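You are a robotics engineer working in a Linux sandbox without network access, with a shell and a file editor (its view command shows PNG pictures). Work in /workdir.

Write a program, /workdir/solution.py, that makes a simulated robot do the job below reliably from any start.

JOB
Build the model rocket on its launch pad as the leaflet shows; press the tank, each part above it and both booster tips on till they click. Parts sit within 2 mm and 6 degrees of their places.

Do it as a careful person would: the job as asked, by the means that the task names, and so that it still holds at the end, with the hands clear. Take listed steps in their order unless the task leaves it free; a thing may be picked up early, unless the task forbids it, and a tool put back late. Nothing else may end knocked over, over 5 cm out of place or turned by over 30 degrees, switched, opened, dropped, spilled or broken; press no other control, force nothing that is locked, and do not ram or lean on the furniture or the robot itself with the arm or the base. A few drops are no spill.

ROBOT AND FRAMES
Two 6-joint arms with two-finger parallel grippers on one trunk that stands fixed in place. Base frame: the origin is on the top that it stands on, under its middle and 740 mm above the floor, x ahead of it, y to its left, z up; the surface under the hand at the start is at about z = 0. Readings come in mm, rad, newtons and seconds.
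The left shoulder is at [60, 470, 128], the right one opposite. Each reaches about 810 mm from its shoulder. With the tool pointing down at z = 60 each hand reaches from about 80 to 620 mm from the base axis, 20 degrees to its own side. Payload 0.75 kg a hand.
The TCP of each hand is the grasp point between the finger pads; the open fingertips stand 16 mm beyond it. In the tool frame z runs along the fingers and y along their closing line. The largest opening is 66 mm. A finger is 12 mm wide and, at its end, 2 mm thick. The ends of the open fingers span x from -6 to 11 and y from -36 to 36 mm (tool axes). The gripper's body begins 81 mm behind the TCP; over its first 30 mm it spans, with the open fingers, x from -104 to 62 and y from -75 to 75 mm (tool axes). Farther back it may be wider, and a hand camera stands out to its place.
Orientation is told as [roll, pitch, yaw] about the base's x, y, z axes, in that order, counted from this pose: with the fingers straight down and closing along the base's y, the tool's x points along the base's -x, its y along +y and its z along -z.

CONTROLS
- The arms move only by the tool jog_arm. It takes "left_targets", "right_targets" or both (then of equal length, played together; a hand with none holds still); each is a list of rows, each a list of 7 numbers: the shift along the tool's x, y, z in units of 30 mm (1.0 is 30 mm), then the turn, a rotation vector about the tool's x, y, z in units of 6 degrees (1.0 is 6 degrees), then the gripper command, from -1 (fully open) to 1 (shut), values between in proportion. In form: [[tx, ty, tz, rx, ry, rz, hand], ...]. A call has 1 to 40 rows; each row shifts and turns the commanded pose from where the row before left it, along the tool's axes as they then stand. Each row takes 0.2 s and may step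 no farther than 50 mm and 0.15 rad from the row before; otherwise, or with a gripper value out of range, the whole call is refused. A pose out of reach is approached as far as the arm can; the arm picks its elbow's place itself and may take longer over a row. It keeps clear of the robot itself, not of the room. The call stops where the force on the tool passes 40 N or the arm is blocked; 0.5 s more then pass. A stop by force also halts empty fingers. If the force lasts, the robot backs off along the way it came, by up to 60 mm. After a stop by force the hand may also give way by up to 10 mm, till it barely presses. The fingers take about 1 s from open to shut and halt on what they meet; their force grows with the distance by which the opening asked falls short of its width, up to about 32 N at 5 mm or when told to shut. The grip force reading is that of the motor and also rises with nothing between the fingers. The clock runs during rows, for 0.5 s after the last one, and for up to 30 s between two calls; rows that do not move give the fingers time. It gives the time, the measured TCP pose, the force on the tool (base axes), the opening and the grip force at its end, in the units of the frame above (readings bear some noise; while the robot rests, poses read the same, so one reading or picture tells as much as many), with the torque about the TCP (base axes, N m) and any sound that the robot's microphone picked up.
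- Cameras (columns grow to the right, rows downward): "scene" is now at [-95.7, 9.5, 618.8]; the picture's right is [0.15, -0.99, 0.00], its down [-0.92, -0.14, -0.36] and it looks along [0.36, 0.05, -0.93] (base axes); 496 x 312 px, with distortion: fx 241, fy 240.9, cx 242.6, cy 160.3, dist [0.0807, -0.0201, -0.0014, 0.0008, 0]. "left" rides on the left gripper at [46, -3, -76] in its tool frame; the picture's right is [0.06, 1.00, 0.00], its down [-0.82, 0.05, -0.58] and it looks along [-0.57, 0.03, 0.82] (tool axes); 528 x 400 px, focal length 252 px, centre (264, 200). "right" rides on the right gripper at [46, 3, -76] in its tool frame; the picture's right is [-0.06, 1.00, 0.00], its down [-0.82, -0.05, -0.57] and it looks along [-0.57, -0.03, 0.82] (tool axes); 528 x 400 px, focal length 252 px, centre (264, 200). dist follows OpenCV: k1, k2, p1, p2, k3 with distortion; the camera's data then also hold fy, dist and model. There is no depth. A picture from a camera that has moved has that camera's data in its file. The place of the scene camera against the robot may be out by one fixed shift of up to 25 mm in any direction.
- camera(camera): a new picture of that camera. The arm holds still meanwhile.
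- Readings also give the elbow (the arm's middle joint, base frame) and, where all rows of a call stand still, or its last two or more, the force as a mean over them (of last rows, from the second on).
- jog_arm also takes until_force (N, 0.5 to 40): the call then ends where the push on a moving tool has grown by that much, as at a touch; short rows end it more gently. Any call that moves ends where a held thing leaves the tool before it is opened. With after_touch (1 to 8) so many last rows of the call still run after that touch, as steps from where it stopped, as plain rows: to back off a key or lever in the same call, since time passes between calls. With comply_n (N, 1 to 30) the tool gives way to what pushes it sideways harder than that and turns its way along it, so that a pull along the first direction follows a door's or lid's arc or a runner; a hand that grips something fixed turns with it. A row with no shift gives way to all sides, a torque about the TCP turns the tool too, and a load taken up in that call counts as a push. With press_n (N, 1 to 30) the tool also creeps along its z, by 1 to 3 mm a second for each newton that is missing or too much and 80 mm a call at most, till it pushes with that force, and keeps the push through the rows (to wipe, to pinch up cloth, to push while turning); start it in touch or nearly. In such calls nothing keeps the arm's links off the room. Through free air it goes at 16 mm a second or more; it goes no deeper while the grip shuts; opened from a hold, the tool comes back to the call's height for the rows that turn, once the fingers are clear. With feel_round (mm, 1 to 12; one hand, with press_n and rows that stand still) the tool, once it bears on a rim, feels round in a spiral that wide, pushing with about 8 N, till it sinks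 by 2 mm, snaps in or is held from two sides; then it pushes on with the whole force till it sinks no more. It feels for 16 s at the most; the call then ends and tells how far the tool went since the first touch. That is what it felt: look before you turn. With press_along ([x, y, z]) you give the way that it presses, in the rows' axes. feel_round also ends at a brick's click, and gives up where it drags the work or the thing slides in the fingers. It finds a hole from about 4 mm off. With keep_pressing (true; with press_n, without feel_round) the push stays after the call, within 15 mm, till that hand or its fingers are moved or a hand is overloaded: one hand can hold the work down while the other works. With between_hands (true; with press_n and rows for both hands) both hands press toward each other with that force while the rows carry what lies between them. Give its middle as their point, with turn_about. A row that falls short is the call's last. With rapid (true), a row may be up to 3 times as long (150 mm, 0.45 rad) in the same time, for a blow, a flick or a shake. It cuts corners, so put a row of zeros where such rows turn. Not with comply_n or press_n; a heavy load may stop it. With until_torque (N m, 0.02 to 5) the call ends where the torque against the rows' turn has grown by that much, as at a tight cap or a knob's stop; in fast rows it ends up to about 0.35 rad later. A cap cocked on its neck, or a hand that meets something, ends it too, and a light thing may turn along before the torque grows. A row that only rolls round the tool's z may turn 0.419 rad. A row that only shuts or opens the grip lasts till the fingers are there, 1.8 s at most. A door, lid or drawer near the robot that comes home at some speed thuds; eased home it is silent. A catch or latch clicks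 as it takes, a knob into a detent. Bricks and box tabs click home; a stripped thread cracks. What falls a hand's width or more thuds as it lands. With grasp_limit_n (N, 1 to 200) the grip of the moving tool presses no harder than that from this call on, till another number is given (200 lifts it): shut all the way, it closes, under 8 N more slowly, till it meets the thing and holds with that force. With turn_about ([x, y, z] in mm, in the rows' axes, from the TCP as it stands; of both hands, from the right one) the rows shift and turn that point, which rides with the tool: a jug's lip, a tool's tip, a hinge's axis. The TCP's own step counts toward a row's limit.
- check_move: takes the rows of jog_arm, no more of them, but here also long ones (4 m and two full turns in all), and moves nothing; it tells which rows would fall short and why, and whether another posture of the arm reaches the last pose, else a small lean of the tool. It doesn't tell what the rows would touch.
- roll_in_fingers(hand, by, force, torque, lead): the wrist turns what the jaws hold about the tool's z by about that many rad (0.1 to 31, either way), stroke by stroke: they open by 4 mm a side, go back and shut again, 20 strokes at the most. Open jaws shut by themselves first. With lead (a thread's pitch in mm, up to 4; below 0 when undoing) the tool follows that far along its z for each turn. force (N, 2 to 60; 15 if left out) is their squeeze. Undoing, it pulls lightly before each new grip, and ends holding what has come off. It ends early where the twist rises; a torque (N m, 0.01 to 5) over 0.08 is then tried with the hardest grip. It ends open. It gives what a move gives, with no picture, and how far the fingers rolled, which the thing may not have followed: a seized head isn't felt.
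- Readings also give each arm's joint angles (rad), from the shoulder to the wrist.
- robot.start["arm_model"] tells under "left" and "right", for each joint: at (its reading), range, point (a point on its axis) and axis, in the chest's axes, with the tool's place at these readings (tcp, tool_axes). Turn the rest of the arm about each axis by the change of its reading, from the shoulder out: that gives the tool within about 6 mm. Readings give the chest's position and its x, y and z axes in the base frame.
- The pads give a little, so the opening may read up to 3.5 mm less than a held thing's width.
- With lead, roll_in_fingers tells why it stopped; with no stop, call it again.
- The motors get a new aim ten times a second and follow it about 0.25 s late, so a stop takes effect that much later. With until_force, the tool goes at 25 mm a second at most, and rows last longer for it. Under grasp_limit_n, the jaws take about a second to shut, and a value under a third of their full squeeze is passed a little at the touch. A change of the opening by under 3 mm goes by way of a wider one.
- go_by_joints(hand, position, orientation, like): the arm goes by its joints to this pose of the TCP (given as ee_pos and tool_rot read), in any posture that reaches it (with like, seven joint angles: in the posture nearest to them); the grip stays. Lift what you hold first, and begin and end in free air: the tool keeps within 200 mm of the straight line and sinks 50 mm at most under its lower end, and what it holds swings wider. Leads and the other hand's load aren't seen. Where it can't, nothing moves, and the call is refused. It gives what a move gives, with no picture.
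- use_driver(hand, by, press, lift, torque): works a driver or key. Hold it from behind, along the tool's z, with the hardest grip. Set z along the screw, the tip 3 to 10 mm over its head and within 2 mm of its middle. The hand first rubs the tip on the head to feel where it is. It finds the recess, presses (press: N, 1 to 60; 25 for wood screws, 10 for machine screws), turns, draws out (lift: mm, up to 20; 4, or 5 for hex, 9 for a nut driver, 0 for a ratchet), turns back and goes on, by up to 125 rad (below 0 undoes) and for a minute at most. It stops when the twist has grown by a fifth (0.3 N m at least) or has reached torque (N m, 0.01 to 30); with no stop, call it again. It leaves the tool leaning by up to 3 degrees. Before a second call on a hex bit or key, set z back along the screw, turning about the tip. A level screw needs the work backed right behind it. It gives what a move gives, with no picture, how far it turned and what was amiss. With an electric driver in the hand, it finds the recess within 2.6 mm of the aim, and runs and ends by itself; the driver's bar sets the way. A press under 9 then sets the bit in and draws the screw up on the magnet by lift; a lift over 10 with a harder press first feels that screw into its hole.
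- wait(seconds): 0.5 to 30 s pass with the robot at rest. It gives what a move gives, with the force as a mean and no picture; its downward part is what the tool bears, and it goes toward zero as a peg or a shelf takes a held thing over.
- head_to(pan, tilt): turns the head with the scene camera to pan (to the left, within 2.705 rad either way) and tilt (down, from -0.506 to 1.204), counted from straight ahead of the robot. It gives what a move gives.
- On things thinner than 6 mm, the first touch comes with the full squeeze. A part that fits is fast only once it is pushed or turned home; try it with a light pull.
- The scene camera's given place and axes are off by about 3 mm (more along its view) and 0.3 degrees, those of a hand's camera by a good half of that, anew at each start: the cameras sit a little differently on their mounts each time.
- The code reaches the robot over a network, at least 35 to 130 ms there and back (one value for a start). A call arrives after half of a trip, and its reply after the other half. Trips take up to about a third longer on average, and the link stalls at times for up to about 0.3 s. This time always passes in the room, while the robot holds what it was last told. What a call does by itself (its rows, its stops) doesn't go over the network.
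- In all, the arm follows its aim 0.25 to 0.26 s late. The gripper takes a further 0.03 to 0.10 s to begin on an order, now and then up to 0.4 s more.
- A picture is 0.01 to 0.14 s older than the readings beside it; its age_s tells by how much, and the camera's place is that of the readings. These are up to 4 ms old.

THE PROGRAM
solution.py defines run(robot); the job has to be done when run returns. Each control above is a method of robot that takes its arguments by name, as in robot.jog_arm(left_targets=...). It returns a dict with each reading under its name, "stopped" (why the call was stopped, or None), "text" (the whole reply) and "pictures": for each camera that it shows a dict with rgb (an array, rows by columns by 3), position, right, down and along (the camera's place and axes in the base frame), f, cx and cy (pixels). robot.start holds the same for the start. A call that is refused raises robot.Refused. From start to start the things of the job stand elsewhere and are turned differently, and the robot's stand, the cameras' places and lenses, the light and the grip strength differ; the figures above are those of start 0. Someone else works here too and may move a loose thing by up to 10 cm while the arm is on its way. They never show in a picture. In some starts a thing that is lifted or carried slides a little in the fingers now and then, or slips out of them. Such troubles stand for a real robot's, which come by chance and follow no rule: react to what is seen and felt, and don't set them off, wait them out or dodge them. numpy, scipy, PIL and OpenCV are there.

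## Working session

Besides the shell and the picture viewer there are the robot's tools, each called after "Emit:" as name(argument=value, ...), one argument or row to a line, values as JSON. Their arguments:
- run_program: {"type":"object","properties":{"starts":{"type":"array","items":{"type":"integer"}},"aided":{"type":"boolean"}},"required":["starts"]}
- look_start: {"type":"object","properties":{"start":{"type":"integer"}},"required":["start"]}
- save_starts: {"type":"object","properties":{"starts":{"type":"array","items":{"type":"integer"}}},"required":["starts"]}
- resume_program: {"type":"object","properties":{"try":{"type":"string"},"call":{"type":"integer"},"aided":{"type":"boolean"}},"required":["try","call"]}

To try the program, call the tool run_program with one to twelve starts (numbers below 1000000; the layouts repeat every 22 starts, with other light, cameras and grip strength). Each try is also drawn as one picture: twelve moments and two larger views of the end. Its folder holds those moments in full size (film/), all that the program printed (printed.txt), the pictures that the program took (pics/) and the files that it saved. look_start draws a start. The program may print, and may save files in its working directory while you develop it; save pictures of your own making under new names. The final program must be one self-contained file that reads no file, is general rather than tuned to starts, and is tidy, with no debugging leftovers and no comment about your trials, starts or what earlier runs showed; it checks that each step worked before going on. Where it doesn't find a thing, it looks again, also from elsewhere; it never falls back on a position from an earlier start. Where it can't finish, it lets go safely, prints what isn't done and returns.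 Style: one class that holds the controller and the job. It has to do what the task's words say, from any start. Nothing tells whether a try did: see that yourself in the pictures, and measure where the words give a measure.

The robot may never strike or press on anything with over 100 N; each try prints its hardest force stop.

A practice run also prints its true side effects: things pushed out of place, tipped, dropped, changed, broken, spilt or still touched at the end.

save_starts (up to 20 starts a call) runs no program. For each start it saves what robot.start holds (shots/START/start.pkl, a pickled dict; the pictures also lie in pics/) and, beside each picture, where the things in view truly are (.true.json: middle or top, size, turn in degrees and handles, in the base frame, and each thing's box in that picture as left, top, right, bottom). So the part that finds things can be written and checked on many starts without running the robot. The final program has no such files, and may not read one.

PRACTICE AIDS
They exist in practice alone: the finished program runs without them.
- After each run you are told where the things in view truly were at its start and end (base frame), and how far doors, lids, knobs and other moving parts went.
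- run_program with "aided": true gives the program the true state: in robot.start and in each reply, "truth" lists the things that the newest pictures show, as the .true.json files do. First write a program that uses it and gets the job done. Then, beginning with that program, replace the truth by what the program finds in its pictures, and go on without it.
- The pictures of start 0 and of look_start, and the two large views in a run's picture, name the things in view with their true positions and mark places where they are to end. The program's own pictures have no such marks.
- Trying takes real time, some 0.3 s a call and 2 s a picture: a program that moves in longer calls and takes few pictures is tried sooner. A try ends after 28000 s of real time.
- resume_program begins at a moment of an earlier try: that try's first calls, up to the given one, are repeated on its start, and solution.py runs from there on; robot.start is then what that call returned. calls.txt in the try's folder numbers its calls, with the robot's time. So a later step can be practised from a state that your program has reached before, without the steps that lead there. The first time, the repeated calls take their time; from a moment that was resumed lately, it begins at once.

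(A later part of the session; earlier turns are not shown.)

```bash
cd /workdir; ls; ls src dev runs; wc -l src/*; cat dev/build.sh
```

```text
dev
pics
runs
shots
solution.py
src
start0
dev:
band.py
band2.py
band3.py
base0.py
build.sh
calib.py
colstats.py
errmodel.py
fake.py
harness.py
kin0.py
layouts.py
padfits.pkl
parts0.py
sheet.py
t_scene.py
t_servo.py
util.py
vis0.py

runs:
002_start7
003_start0
004_start0
005_start0
006_start0
006_start14
006_start5
007_start0
007_start5
008_start0

src:
a_geometry.py
b_shapes.py
c_vision.py
d_colour.py
e_kinematics.py
f_tables.py
g_class1.py
g_class2.py
g_class3.py
g_class4.py
   77 src/a_geometry.py
  242 src/b_shapes.py
  138 src/c_vision.py
   92 src/d_colour.py
   75 src/e_kinematics.py
   79 src/f_tables.py
  178 src/g_class1.py
  168 src/g_class2.py
   58 src/g_class3.py
  126 src/g_class4.py
 1233 total
#!/bin/bash
# usage: build.sh final | dev [run call]
cd /workdir
cat src/*.py > solution.py
if [ "$1" != final ]; then
  if [ -n "$2" ]; then echo "RESUME = ('$2', $3)" >> solution.py; else echo "RESUME = None" >> solution.py; fi
  cat dev/harness.py >> solution.py
  [ -f dev/extra.py ] && cat dev/extra.py >> solution.py
fi
python -c "import ast;ast.parse(open('solution.py').read())" && wc -l solution.py
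```

```bash
cd /workdir; cat src/a_geometry.py src/b_shapes.py src/c_vision.py
```

```text
"""Builds the model rocket on its launch pad with two arms and their cameras.

Colour templates find the parts roughly, and edge fits of their models locate them exactly. One
Kalman filter holds the places of all things together with the errors of both arms, so every
picture also calibrates the arm that took it. Lengths are in mm and angles in rad.
"""
from types import SimpleNamespace as Record

import cv2
import numpy as np
from scipy.optimize import linear_sum_assignment
from scipy.spatial import ConvexHull
from scipy.spatial.transform import Rotation

# ---------------------------------------------------------------------------------- geometry

DEG = np.pi / 180
UP = np.array([0.0, 0.0, 1.0])
TOOL_DOWN = np.diag([-1.0, 1.0, -1.0])


def rot(vector):
    return cv2.Rodrigues(np.asarray(vector, float))[0]


def rotvec(matrix):
    return Rotation.from_matrix(matrix).as_rotvec()


def pose(rotation=np.eye(3), position=(0, 0, 0)):
    result = np.eye(4)
    result[:3, :3], result[:3, 3] = rotation, position
    return result


def shift(vector):
    return pose(position=vector)


def upright(x=0.0, y=0.0, z=0.0, yaw=0.0):
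    return pose(rot(UP * yaw), (x, y, z))


def inverse(frame):
    return pose(frame[:3, :3].T, -frame[:3, :3].T @ frame[:3, 3])


def apply(frame, points):
    return np.asarray(points, float) @ frame[:3, :3].T + frame[:3, 3]


def nudge(frame, twist, pivot=None):
    """Shifts a frame by twist[:3] and turns it by twist[3:] about a pivot (its own origin)."""
    pivot = frame[:3, 3] if pivot is None else pivot
    turn = rot(twist[3:])
    return pose(turn, pivot + twist[:3] - turn @ pivot) @ frame


def twist_between(start, end):
    return np.r_[end[:3, 3] - start[:3, 3], rotvec(end[:3, :3] @ start[:3, :3].T)]


def carried_to(offset):
    """Matrix that tells a small twist about a point that lies `offset` farther on."""
    result = np.eye(6)
    result[:3, 3:] = np.cross(np.eye(3), offset).T
    return result


def wrap(angle):
    return (angle + np.pi) % (2 * np.pi) - np.pi


def length(vector):
    return float(np.linalg.norm(vector))


# ------------------------------------------------------------------------------------ shapes
# A shape has edge samples (points, tangents), samples of round walls whose outline depends on
# the view, solids that hide edges (cones, hulls), and coloured convex patches.

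SAMPLE_SPACING = 2.5


def new_shape():
    return Record(points=[], tangents=[], walls=[], cones=[], hulls=[], patches=[])


def planes(points):
    return np.unique(ConvexHull(points).equations.round(5), axis=0)


def rectangle(a, b, z):
    return [(a, b, z), (-a, b, z), (-a, -b, z), (a, -b, z)]


def circle(radius, z, count, x=0.0, y=0.0):
    angles = (np.arange(count) + 0.5) * 2 * np.pi / count
    return np.c_[x + radius * np.cos(angles), y + radius * np.sin(angles), np.full(count, z)]


def add_edges(shape, corners, closed=False):
    corners = np.array(corners, float)
    for start, end in zip(corners, np.roll(corners, -1, 0) if closed else corners[1:]):
        count = int(np.ceil(length(end - start) / SAMPLE_SPACING))
        shape.points += list(np.linspace(start, end, count + 2)[1:-1])
        shape.tangents += [end - start] * count


def add_circles(shape, circles, x=0.0):
    for radius, z in circles:
        points = circle(radius, z, int(np.clip(2 * np.pi * radius / SAMPLE_SPACING, 20, 100)), x)
        shape.points += list(points)
        shape.tangents += list(np.cross(UP, points - (x, 0, z)))


def add_lathe(shape, profile, colour=None, x=0.0, bore=0.0, smooth=False):
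    """Adds a solid of revolution from (radius, height) pairs; its corners show unless smooth."""
    for (r0, z0), (r1, z1) in zip(profile, profile[1:]):
        if z1 > z0:
            shape.cones.append((x, 0, r0, z0, r1, z1, bore))
            slope = (r1 - r0) / (z1 - z0)
            heights = np.linspace(z0, z1, int((z1 - z0) / SAMPLE_SPACING) + 2)[1:-1]
            shape.walls += [(x, 0, r0 + slope * (z - z0), z, slope) for z in heights]
    add_circles(shape, profile[:1] if smooth else profile, x)
    if colour:
        shape.patches.append((colour, np.vstack([circle(r, z, 16, x) for r, z in profile])))


def add_block(shape, corners, colour=None):
    shape.hulls.append(planes(corners))
    if colour:
        shape.patches.append((colour, np.array(corners, float)))


def add_peg(shape, colour, radius, foot, shoulder, top):
    add_lathe(shape, [(radius, foot), (radius, shoulder), (radius - 1.35, top)], colour)


def add_key(shape, colour, foot, shoulder, top):
    levels = [rectangle(11, 7.1, foot), rectangle(11, 7.1, shoulder), rectangle(9.05, 5.15, top)]
    add_block(shape, sum(levels, []), colour)
    for level in levels:
        add_edges(shape, level, closed=True)
    for upright_edge in zip(levels[0], levels[1]):
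        add_edges(shape, upright_edge)


def finished(shape):
    for field, width in (("points", 3), ("tangents", 3), ("walls", 5), ("cones", 7)):
        setattr(shape, field, np.array(getattr(shape, field), float).reshape(-1, width))
    shape.tangents /= np.linalg.norm(shape.tangents, axis=1, keepdims=True)
    shape.corners = np.vstack([points for _, points in shape.patches])
    shape.solids = [planes(points) for _, points in shape.patches]
    shape.middle = (shape.corners.min(0) + shape.corners.max(0)) / 2
    shape.radius = np.linalg.norm(shape.corners - shape.middle, axis=1).max()
    shape.height = shape.corners[:, 2].max()
    return shape


def joined(members):
    """One shape from (shape, upright frame) pairs."""
    whole = new_shape()
    for shape, frame in members:
        turn, offset = frame[:3, :3], frame[:3, 3]
        whole.points += list(apply(frame, shape.points))
        whole.tangents += list(shape.tangents @ turn.T)
        for field, heights in (("walls", [3]), ("cones", [3, 5])):
            rows = getattr(shape, field).copy()
            rows[:, :2] = rows[:, :2] @ turn[:2, :2].T + offset[:2]
            rows[:, heights] += offset[2]
            getattr(whole, field).extend(rows)
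        whole.hulls += [hull @ inverse(frame) for hull in shape.hulls]
        whole.patches += [(colour, apply(frame, points)) for colour, points in shape.patches]
    return finished(whole)


def pad_shape():
    shape = new_shape()
    add_lathe(shape, [(72, 0), (72, 10.3), (68.3, 15)], "black")
    add_key(shape, "black", 15, 32.4, 35)
    return finished(shape)


def tail_shape():
    shape = new_shape()
    add_lathe(shape, [(26, 0), (26, 60)], "grey", smooth=True)
    rim = [point for point in circle(26, 60, 64) if abs(point[0] * point[1]) < 328]
    shape.points += rim
    shape.tangents += list(np.cross(UP, rim))
    add_key(shape, "grey", 60, 69.5, 71.8)
    half = [(25.85, 2.82), (21.95, 2.82), (21.95, 5.35), (16.55, 5.35)]
    slot = [(x, y, 60) for x, y in half] + [(x, -y, 60) for x, y in half[::-1]]
    mouth = [slot[0], (25.85, 2.82, 6), (25.85, -2.82, 6), slot[-1]]
    for quarter in range(4):
        for outline in (slot, mouth):
            add_edges(shape, apply(upright(yaw=(45 + 90 * quarter) * DEG), outline))
    return finished(shape)


def tank_shape():
    shape = new_shape()
    add_lathe(shape, [(26, 0), (26, 58)], "white")
    add_circles(shape, [(26, 43.5), (26, 50.2)])
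    add_peg(shape, "white", 11.2, 58, 65.7, 67)
    for x in (41.2, -41.2):
        add_lathe(shape, [(14, 6.5), (14, 21)], "white", x, bore=11.9)
        add_circles(shape, [(11.9, 6.5), (12.3, 21)], x)
    return finished(shape)


def stage_shape(colour, profile, peg_radius):
    shape = new_shape()
    add_lathe(shape, profile, colour)
    top = profile[-1][1]
    add_peg(shape, colour, peg_radius, top, top + 7.8, top + 9)
    return finished(shape)


def cone_shape(colour, radius, skirt, height):
    shape = new_shape()
    rise = np.linspace(0, 1, 7)
    dome = zip(radius * np.sqrt(1 - 0.99 * rise ** 2), skirt + rise * (height - skirt))
    add_lathe(shape, [(radius, 0), *dome], colour, smooth=True)
    return finished(shape)


def booster_shape():
    shape = new_shape()
    add_lathe(shape, [(8, 0), (6, 10)], "black")
    add_lathe(shape, [(8.5, 10), (11, 14), (11, 72)], "orange")
    add_lathe(shape, [(13.5, 72), (13.5, 90)], "orange")
    add_peg(shape, "orange", 7, 90, 94.8, 96)
    return finished(shape)


def fin_shape():
    """The origin lies under the back of the bar, and x runs along the blade."""
    shape = new_shape()
    bar = [[(inset, 5 - inset, z), (inset, inset - 5, z), (4.6 - inset, inset - 5, z),
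            (4.6 - inset, 5 - inset, z)] for inset, z in ((0, 54), (0, 2), (1.3, 0))]
    add_block(shape, sum(bar, []), "red")
    for level in bar:
        add_edges(shape, [level[3], *level[:3]])
    for upright_edge in zip(bar[0], bar[1]):
        add_edges(shape, upright_edge)
    faces = [[(4.6, 2 * y, 54), (4.6, y, 54), (11.1, y, 54), (49.9, y, 17.8), (49.9, y, 2), (4.6, y, 2)]
             for y in (2.5, -2.5)]
    soles = [[(48.6, y, 0), (4.6, y, 0)] for y in (1.2, -1.2)]
    add_block(shape, faces[0][1:] + faces[1][1:] + soles[0] + soles[1], "red")
    for outline in faces + soles + list(zip(faces[0][2:4], faces[1][2:4])):
        add_edges(shape, outline)
    return finished(shape)


def rack_shape():
    shape = new_shape()
    add_block(shape, rectangle(35, 92, 0) + rectangle(35, 92, 5), "grey")
    add_edges(shape, rectangle(35, 92, 5), closed=True)
    return finished(shape)


def stand_shape():
    shape = new_shape()
    add_block(shape, rectangle(60, 28, 0) + rectangle(60, 28, 5), "grey")
    for x in (25, -25):
        add_lathe(shape, [(15, 5), (15, 35)], "grey", x)
    return finished(shape)


def leaflet_shape():
    """The origin lies under the middle of the front edge, and x runs to the back."""
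    shape = new_shape()
    add_block(shape, [(x, y, z) for x, z in ((0, 0), (96.5, 265), (193, 0)) for y in (210, -210)], "white")
    return finished(shape)


def leaflet_foot_shape():
    """The leaflet's lowest strip with the table round it, by which it is found."""
    shape = new_shape()
    add_block(shape, [(x, y, z) for x in (-25, 18) for y in (245, -245) for z in (-1, 0)], "table")
    add_block(shape, [(x, y, z) for x, z in ((0, 0), (18, 0), (9, 25)) for y in (210, -210)], "pale")
    return finished(shape)


def finger_corners(opening, side):
    """Corners of a finger's cross-sections from its end to its root, in the tool frame."""
    sections = (((0.5, 10.5), (0, 2.5), 14), ((-21, 21), (4, 24), -40),
                ((-23, 30), (2.5, 29), -48), ((-25, 32), (2.5, 35), -78))
    return [np.array([(x, side * (opening / 2 + y), z) for x in xs for y in ys]) for xs, ys, z in sections]


def fingers_shape(opening):
    shape = new_shape()
    for side in (1, -1):
        sections = finger_corners(opening, side)
        for pair in zip(sections, sections[1:]):
            add_block(shape, np.vstack(pair), "black")
    return finished(shape)


SHAPES = {
    "pad": pad_shape(),
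    "tail": tail_shape(),
    "fin": fin_shape(),
    "tank": tank_shape(),
    "booster": booster_shape(),
    "tip": cone_shape("white", 13.5, 7, 30),
    "adapter": stage_shape("black", [(26, 0), (26, 10), (19, 22)], 11.1),
    "upper stage": stage_shape("blue", [(19, 0), (19, 40)], 9),
    "nose": cone_shape("red", 19, 10.5, 48),
    "rack": rack_shape(),
    "stand": stand_shape(),
    "leaflet": leaflet_shape(),
}
LEAFLET_FOOT = leaflet_foot_shape()
FULL_RACK = joined([(SHAPES["rack"], np.eye(4))] + [(SHAPES["fin"], shift((-24.5, y, 5))) for y in (-69, -23, 23, 69)])


# ------------------------------------------------------------------------------------ vision

def camera_frame(picture):
    axes = np.c_[picture["right"], picture["down"], picture["along"]]
    return pose(Rotation.from_matrix(axes).as_matrix(), picture["position"])


def make_view(picture, frame):
    """A picture with its camera's frame; `blockers` lists what hides things as (shape, frame, margin)."""
    return Record(image=cv2.GaussianBlur(picture["rgb"].astype(np.float32), (0, 0), 0.6), frame=frame,
                  focal=np.array([picture["f"], picture.get("fy", picture["f"])]),
                  centre=np.array([picture["cx"], picture["cy"]]) - 0.5,
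                  distortion=picture.get("dist"), blockers=[], colours=None)


def project(view, points):
    """Pixels of points in the base frame; what lies behind the camera falls far outside."""
    local = (points - view.frame[:3, 3]) @ view.frame[:3, :3]
    flat = np.where(local[..., 2:] > 10, local[..., :2] / np.maximum(local[..., 2:], 10), 9.0)
    if view.distortion is not None:
        k1, k2, p1, p2, k3 = view.distortion
        x, y = flat[..., :1], flat[..., 1:]
        square = np.minimum(x * x + y * y, 3.0)
        flat = (flat * (1 + square * (k1 + square * (k2 + square * k3)) + 2 * (p1 * y + p2 * x))
                + square * np.array([p2, p1]))
    return flat * view.focal + view.centre


def in_picture(view, pixels, margin=3):
    height, width = view.image.shape[:2]
    return ((pixels > margin) & (pixels < np.array([width, height]) - 1 - margin)).all(-1)


def hidden_by(shape, points, eye, margin=-0.25):
    """Which of the points the shape, grown by a margin, hides from the eye (all in its frame)."""
    rays = eye - points
    hidden = np.zeros(len(points), bool)
    if len(shape.cones):
        cx, cy, r0, z0, r1, z1, bore = shape.cones.T[:, None, :]
        x, y, z = points[:, :1] - cx, points[:, 1:2] - cy, points[:, 2:]
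        dx, dy, dz = rays[:, :1], rays[:, 1:2], rays[:, 2:] + 1e-9
        ends = (z0 - max(margin, -0.05) - z) / dz, (z1 + max(margin, -0.05) - z) / dz
        first, last = np.maximum(np.minimum(*ends), 0), np.minimum(np.maximum(*ends), 1)

        def radius(t):
            return np.hypot(x + t * dx, y + t * dy)

        run, slope = dx * dx + dy * dy + 1e-9, (r1 - r0) / (z1 - z0)
        nearest, gain = -(x * dx + y * dy) / run, slope * dz
        deepest = nearest + gain * radius(nearest) / np.sqrt(run * np.maximum(run - gain ** 2, 1e-9))
        deepest = np.clip(deepest, first, last)
        inside = radius(deepest) < r0 + slope * (z + deepest * dz - z0) + margin
        off_bore = np.maximum(radius(first), radius(last)) > bore - margin * (bore > 0)
        hidden |= ((last > first) & inside & off_bore).any(1)
    for hull in shape.hulls:
        approach = rays @ hull[:, :3].T + 1e-12
        t = (margin - points @ hull[:, :3].T - hull[:, 3]) / approach
        hidden |= np.where(approach < 0, t, 0).max(1).clip(0) < np.where(approach > 0, t, 1).min(1).clip(None, 1)
    return hidden


def unblocked(view, points):
    """Which of the points (base frame) lie in the picture with no blocker in front of them."""
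    free = in_picture(view, project(view, points))
    for shape, frame, margin in view.blockers:
        back = inverse(frame)
        free[free] = ~hidden_by(shape, apply(back, points[free]), apply(back, view.frame[:3, 3]), margin)
    return free


def visible_edges(view, shape, frame):
    """The edge and outline samples that the view shows, and their tangents, in the shape's frame."""
    eye = apply(inverse(frame), view.frame[:3, 3])
    centres, (radii, heights, slopes) = shape.walls[:, :2], shape.walls[:, 2:].T
    toward = eye[:2] - centres
    cosine = (radii + slopes * (eye[2] - heights)) / (np.hypot(*toward.T) + 1e-9)
    points, tangents, seen = [shape.points], [shape.tangents], np.abs(cosine) < 0.98
    for side in (1, -1):
        angles = np.arctan2(toward[:, 1], toward[:, 0]) + side * np.arccos(cosine.clip(-1, 1))
        outward = np.c_[np.cos(angles), np.sin(angles)]
        points.append(np.c_[centres + outward * radii[:, None], heights][seen])
        tangents.append(np.c_[outward * slopes[:, None], np.ones(len(slopes))][seen])
    points, tangents = np.vstack(points), np.vstack(tangents)
    shown = unblocked(view, apply(frame, points))
    shown[shown] = ~hidden_by(shape, points[shown], eye)
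    return points[shown], tangents[shown]


def edges_across(view, pixels, normals, reach):
    """Offsets and weights of the strongest picture edges along each normal."""
    steps = np.arange(-reach - 1, reach + 1.01, 0.5)
    profile = 0
    for aside in (-1, 0, 1):
        grid = (pixels + aside * normals[:, ::-1] * (-1, 1))[:, None] + steps[:, None] * normals[:, None]
        profile = profile + cv2.remap(view.image, grid.astype(np.float32), None, cv2.INTER_CUBIC,
                                      borderMode=cv2.BORDER_REPLICATE) / 3
    contrast = np.linalg.norm(profile[:, 2:] - profile[:, :-2], axis=2)
    before, here, after = contrast[:, :-2], contrast[:, 1:-1], contrast[:, 2:]
    strongest = cv2.dilate(contrast, np.ones((1, 11), np.uint8))[:, 1:-1] + 1e-6
    weights = ((here > before) & (here >= after)) * here ** 2 / (here ** 2 + 36) * (here / strongest) ** 2
    offsets = steps[2:-2] + 0.25 * (before - after) / np.minimum(before - 2 * here + after, -1e-6)
    best = np.argsort(-weights, 1)[:, :5]
    return np.take_along_axis(offsets, best, 1), np.take_along_axis(weights, best, 1)


def fit_edges(view, shape, start, expected, covariance, blurs=(4, 2, 1, 0.5)):
    """Moves a shape from `start` till its edges lie on those of the picture.

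    `expected` and `covariance` are the prior. The result has the frame, the share of edges that
    matched (score), and the picture's own information matrix and pull about the frame's origin.
    """
    frame, prior = start, np.linalg.inv(covariance)
    for blur in blurs:
        points, tangents = visible_edges(view, shape, frame)
        if len(points) < 12:
            return Record(frame=frame, score=0.0, matched=0.0, shown=len(points))
        placed = apply(frame, points)
        pixels = project(view, placed)
        along = project(view, placed + 0.01 * tangents @ frame[:3, :3].T) - pixels
        normals = along[:, ::-1] * (1, -1) / (np.linalg.norm(along, axis=1, keepdims=True) + 1e-12)
        offsets, strengths = edges_across(view, pixels, normals, np.ceil(2.5 * blur + 1))
        local = apply(inverse(view.frame), placed)
        slopes = np.c_[normals, -(normals * local[:, :2]).sum(1) / local[:, 2]] * view.focal[0] / local[:, 2:]
        slopes = slopes @ view.frame[:3, :3].T
        jacobian = np.c_[slopes, np.cross(placed - frame[:3, 3], slopes)]
        for _ in range(5):
            gaps = offsets - ((project(view, apply(frame, points)) - pixels) * normals).sum(1)[:, None]
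            shares = strengths * np.exp(-0.5 * (gaps / blur) ** 2)
            total = shares.sum(1)
            weights = total / (total + 0.1)
            weighted = jacobian.T * weights / (2 * blur) ** 2
            information, pull = weighted @ jacobian, weighted @ ((shares * gaps).sum(1) / (total + 1e-9))
            step = np.linalg.solve(information + prior, pull + prior @ twist_between(frame, expected))
            frame = nudge(frame, step)
    return Record(frame=frame, score=weights.mean(), matched=weights.sum(), shown=len(points),
                  information=information, pull=pull - information @ step)
```

```bash
cd /workdir; cat src/d_colour.py src/e_kinematics.py src/f_tables.py
```

```text
def ramp(values, low, high):
    return np.clip((values - low) / (high - low), 0, 1)


def colour_masks(view):
    """How well each pixel has each part colour, judged against the colour of the table."""
    if view.colours is None:
        logs = np.log(view.image + 3)
        green = logs[..., 1] - np.maximum(logs[..., 0], logs[..., 2]) - (view.image[..., 1] < 45)
        logs = logs - np.median(logs[green > np.percentile(green, 96) - 0.08], 0)
        light, redness, blueness = logs.mean(2), logs[..., 0] - logs[..., 1], logs[..., 2] - logs[..., 1]
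        dull = ramp(np.hypot(redness - 0.16, blueness - 0.12), 0.4, 0.25)
        pale = dull * ramp(0.8 * redness + 0.6 * blueness, 0.06, 0.13) * ramp(light, -0.7, -0.45)
        view.colours = {
            "table": ramp(np.hypot(redness, blueness), 0.13, 0.07) * ramp(light, -0.8, -0.5),
            "pale": pale,
            "white": pale * ramp(light, -0.1, 0.25),
            "grey": pale * ramp(light, 0.5, 0.3),
            "black": dull * ramp(light, -0.45, -0.65),
            "red": ramp(redness, 0.4, 0.7) * ramp(blueness, -0.5, -0.25),
            "orange": ramp(redness, 0.25, 0.45) * ramp(blueness, -0.2, -0.5),
            "blue": ramp(blueness - redness, 0.3, 0.8),
        }
    return view.colours


def fill_outline(image, pixels, value):
    outline = cv2.convexHull(np.round(pixels.clip(-2000, 2000) * 16).astype(np.int32))
    cv2.fillConvexPoly(image, outline, value, shift=4)


def without(view, things):
    """The colour masks with the outlines of these (shape, frame) pairs wiped out."""
    keep = np.ones(view.image.shape[:2], np.float32)
    for shape, frame in things:
        for _, corners in shape.patches:
            pixels = project(view, apply(frame, corners))
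            if in_picture(view, pixels, -300).all():
                fill_outline(keep, pixels, 0)
    return {colour: mask * keep for colour, mask in colour_masks(view).items()}


def colour_templates(shape, frame, eye, level, half, cell):
    """Per colour, the weights for the shape as the eye sees it against the plane z = level."""
    labels = np.zeros((2 * half + 1, 2 * half + 1), np.uint8)
    patches = [(colour, apply(frame, corners)) for colour, corners in shape.patches]
    colours = sorted({colour for colour, _ in patches})
    for colour, corners in sorted(patches, key=lambda patch: patch[1][:, 2].max()):
        cast = eye + (corners - eye) * (eye[2] - level) / np.maximum(eye[2] - corners[:, 2:], 20)
        fill_outline(labels, (cast - apply(frame, shape.middle))[:, :2] / cell + half, colours.index(colour) + 1)
    inside = (labels > 0).astype(np.uint8)
    ring = (cv2.dilate(inside, np.ones((7, 7))) - cv2.dilate(inside, np.ones((3, 3)))).astype(np.float32)
    templates = [(colour, (labels == index + 1) / max(inside.sum(), 1)) for index, colour in enumerate(colours)]
    if "table" in colours:
        return templates
    main = shape.patches[-1][0]
    return templates + [("pale" if main in ("white", "grey") else main, -ring / max(ring.sum(), 1))]


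def colour_search(view, masks, shape, rests, area):
    """Places where the shape, in one of its rests, matches the colours: (score, frame), best first.

    All rests have the same height; `area` is (x from, x to, y from, y to) for the shape's middle.
    """
    eye, level = view.frame[:3, 3], apply(rests[0], shape.middle)[2]
    cell = max(1.5, shape.radius / 30, (eye[2] - level) / 300)
    half = int(1.3 * shape.radius / cell) + 5
    tile = int(max((eye[2] - level) / 7, shape.radius) / cell)
    xs = area[0] + cell * np.arange(-half, (area[1] - area[0]) / cell + half + tile)
    ys = area[2] + cell * np.arange(-half, (area[3] - area[2]) / cell + half + tile)
    pixels = project(view, np.stack(np.meshgrid(xs, ys, [level]), -1)[:, :, 0]).astype(np.float32)
    flat = {colour: cv2.remap(mask, pixels, None, cv2.INTER_LINEAR) for colour, mask in masks.items()}
    blob = flat[shape.patches[-1][0]]
    blob = cv2.GaussianBlur(blob, (0, 0), half / 5) - cv2.GaussianBlur(blob, (0, 0), half / 2)
    tiles = sorted((-blob[row:row + tile, column:column + tile].max(), row, column)
                   for row in range(half, len(ys) - half - tile, tile)
                   for column in range(half, len(xs) - half - tile, tile))

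    def match(row, column, rest):
        window = np.s_[row - half:row + tile + half, column - half:column + tile + half]
        frame = shift((xs[column + tile // 2], ys[row + tile // 2], level) - apply(rest, shape.middle)) @ rest
        scores = sum(cv2.matchTemplate(flat[colour][window], weights.astype(np.float32), cv2.TM_CCORR)
                     for colour, weights in colour_templates(shape, frame, eye, level, half, cell))
        _, score, _, best = cv2.minMaxLoc(scores)
        return score, shift([*(np.array(best) - tile // 2) * cell, 0]) @ frame

    tiles = [place[1:] for place in tiles[:max(10, 40 // len(rests))]]
    if len(rests) > 3:
        tiles = sorted(tiles, key=lambda place: -max(match(*place, rest)[0] for rest in rests[::3]))[:4]
    return sorted((match(*place, rest) for place in tiles for rest in rests), key=lambda found: -found[0])


# -------------------------------------------------------------------------------- kinematics

JOINTS = [0, 1, 3, 4, 5, 6]              # the robot lists seven joints, of which these move
UPPER_ARM_ELEVATION = 1.3748             # with the shoulder joint at zero
JOINT_AXES = np.eye(3)[[2, 1, 1, 0, 1, 0]]
TOOL_AHEAD = rot((0, -np.pi / 2, 0)) @ TOOL_DOWN
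SAFE_WRIST_BEND = 0.35


def read_frame(readings, hand):
    turn = Rotation.from_euler("xyz", readings[f"{hand}_tool_rot"]).as_matrix()
    return pose(turn @ TOOL_DOWN, readings[f"{hand}_ee_pos"])


def forward(arm, joints):
    """The tool frame, the places of the joints, and the Jacobian about the TCP."""
    upper, fore, hand = arm.lengths
    angles = joints - np.array([0, UPPER_ARM_ELEVATION, np.pi / 2 - UPPER_ARM_ELEVATION, 0, 0, 0])
    turn, place, axes, places = np.eye(3), arm.shoulder, [], []
    for axis, angle, link in zip(JOINT_AXES, angles, (0, upper, fore, 0, 0, hand)):
        axes.append(turn @ axis)
        places.append(place)
        turn = turn @ rot(axis * angle)
        place = place + link * turn[:, 0]
    axes, places = np.array(axes), np.array(places)
    return pose(turn @ TOOL_AHEAD, place), places, np.c_[np.cross(axes, place - places), axes].T


def backward(arm, tool):
    """Joints for a tool frame, and how much reach is left; beyond reach the wrist is drawn in."""
    upper, fore, hand = arm.lengths
    x, y, z = tool[:3, 3] - hand * tool[:3, 2] - arm.shoulder
    farthest = np.sqrt(max((upper + fore - 4) ** 2 - z * z, 1e4))
    radial = min(np.hypot(x, y), farthest)
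    span = np.hypot(radial, z)
    lift = np.arctan2(z, radial) + np.arccos(min((upper ** 2 + span ** 2 - fore ** 2) / (2 * upper * span), 1))
    slope = np.arctan2(z - upper * np.sin(lift), radial - upper * np.cos(lift))
    waist = np.arctan2(y, x)
    wrist = rot((0, slope, 0)) @ rot((0, 0, -waist)) @ tool[:3, :3] @ TOOL_AHEAD.T
    joints = np.array([waist, UPPER_ARM_ELEVATION - lift, np.pi / 2 - slope - UPPER_ARM_ELEVATION + lift,
                       np.arctan2(wrist[1, 0], -wrist[2, 0]), np.arccos(np.clip(wrist[0, 0], -1, 1)),
                       np.arctan2(wrist[0, 1], wrist[0, 2])])
    return joints, farthest - np.hypot(x, y)


def gravity_levers(arm, joints):
    """Per joint, the lever (m) on which the hand's weight turns it forward."""
    tool, _, jacobian = forward(arm, joints)
    return -(jacobian[2] + np.cross(jacobian[3:].T, -110 * tool[:3, 2])[:, 2]) / 1000


def true_tool(arm, joints):
    """Where the tool truly is at these joint readings, and its Jacobian for the arm's errors."""
    levers = gravity_levers(arm, joints)
    offsets, flex, mount = arm.errors.reshape(3, 6)
    tool, _, jacobian = forward(arm, joints + offsets + flex * levers)
    mounting = np.kron(np.eye(2), tool[:3, :3])
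    return tool @ pose(rot(mount[3:]), mount[:3]), np.hstack([jacobian, jacobian * levers, mounting])


def joints_for(arm, tool):
    """The joint readings at which the tool truly is at this frame, and the reach that is left."""
    offsets, flex, mount = arm.errors.reshape(3, 6)
    joints, spare = backward(arm, tool @ inverse(pose(rot(mount[3:]), mount[:3])))
    return joints - offsets - flex * gravity_levers(arm, joints - offsets), spare


def motor_aim(arm, joints, direction):
    """The aim that brings the soft joints here against weight and friction, moving that way."""
    levers = gravity_levers(arm, joints)
    sag = levers * (0, 0.044, 0.030, 0.05, 0.12, 0)
    friction = np.array([0.005, 0.027 * abs(levers[1]), 0.006, 0.002, 0.003, 0.005])
    return joints - sag + friction * direction + arm.bias


# --------------------------------------------------------------------------------- clearance

FULL_OPENING = 66.0
PINCH = np.array([5.0, 0.0, 8.0])        # where the pads hold a part, in the tool frame
BODY_BALLS = np.array(
    [(x, y, z, 4) for x in np.linspace(-104, 62, 8) for y in (-35, -12, 12, 35) for z in (-81, -111)]
    + [(x, y, z, 4) for x in np.linspace(-45, 45, 5) for y in (-75, -55, 55, 75) for z in (-81, -111)]
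    + [(0, 0, z, 50) for z in (-140, -170, -200)], float)


def hand_balls(opening):
    """The gripper as balls (x, y, z, radius) in the tool frame."""
    points = []
    for side in (1, -1):
        end, middle, *root = finger_corners(opening, side)
        points += [*np.linspace(end + 1.5 * UP, middle, 8), *np.linspace(*root, 3)]
    points = np.array(points)
    points = np.vstack([*points, *(points[:, :2] + points[:, 2:]) / 2])
    return np.vstack([np.c_[points, np.zeros(len(points))], BODY_BALLS])


def robot_distance(points, shoulders):
    """Distance from the camera's mast and the bases of the arms."""
    x, y, z = points.T
    distances = [np.hypot(0.93 * (x + 4 + 0.38 * np.maximum(z - 96, 0)), y) - 27,
                 np.maximum(np.hypot(x, y) - 56, z - 70)]
    for shoulder in shoulders:
        radial = np.hypot(x - shoulder[0], y - shoulder[1])
        distances += [np.maximum(radial - 92, z - 110), np.maximum(radial - 66, z - 175)]
    return np.min(distances, 0)


def shape_distance(shape, frame, balls):
    """The least distance between a shape and some balls; far ones count as 50 mm."""
    local = apply(inverse(frame), balls[:, :3])
    near = np.linalg.norm(local - shape.middle, axis=1) - balls[:, 3] < shape.radius + 50
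    if not near.any():
        return 50.0
    return min(((local[near] @ solid[:, :3].T + solid[:, 3]).max(1) - balls[near, 3]).min() for solid in shape.solids)


# ----------------------------------------------------------------------------------- the job

def part(width, hold, turns, symmetry, seats, entry, clicks):
    """How a part is gripped and where it goes.

    width: across the fingers; hold: the point to pinch; turns: the hand's turns about the part
    (degrees); symmetry: in how many turns it looks the same; seats: its frames on the pad;
    entry: how far above its seat it first meets the rocket; clicks: whether it is pressed on.
    """
    return Record(width=width, hold=hold, turns=turns, symmetry=symmetry, seats=seats, entry=entry, clicks=clicks)


ROUND = 24
PARTS = {
    "tail": part(52, (0, 0, 38), (0, 90), 2, [upright(z=15)], 20, False),
    "fin": part(5, (17, 0, 33), (0, 180), 1,
                [upright(yaw=yaw * DEG) @ shift((16.95, 0, 21)) for yaw in (45, 135, 225, 315)], 54, False),
    "tank": part(52, (0, 0, 34), (90,), 2, [upright(z=75)], 11.8, True),
    "booster": part(27, (0, 0, 80), (0,), ROUND, [upright(x, 0, 24) for x in (41.2, -41.2)], 72, False),
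    "tip": part(27, (0, 0, 9), (0,), ROUND, [upright(x, 0, 114) for x in (41.2, -41.2)], 6, True),
    "adapter": part(52, (0, 0, 9), (0,), ROUND, [upright(z=133)], 9, True),
    "upper stage": part(38, (0, 0, 20), (0,), ROUND, [upright(z=155)], 9, True),
    "nose": part(38, (0, 0, 10), (0,), ROUND, [upright(z=195)], 9, True),
}
LEANS = (0, 10, -10, 20, -20, 30, -30, 40, 50, 60)
TABLE_AREA = (-130, 520, -480, 480)


def grasp_frame(kind, turn, lean):
    """The tool in the part's frame; a positive lean brings the camera's side down."""
    turned = rot(UP * turn * DEG) @ rot((0, -lean * DEG, 0)) @ TOOL_DOWN
    return pose(turned, PARTS[kind].hold) @ shift(-PINCH)


def turned_frames(count, span=2 * np.pi):
    return [upright(yaw=span * index / count) for index in range(count)]
```

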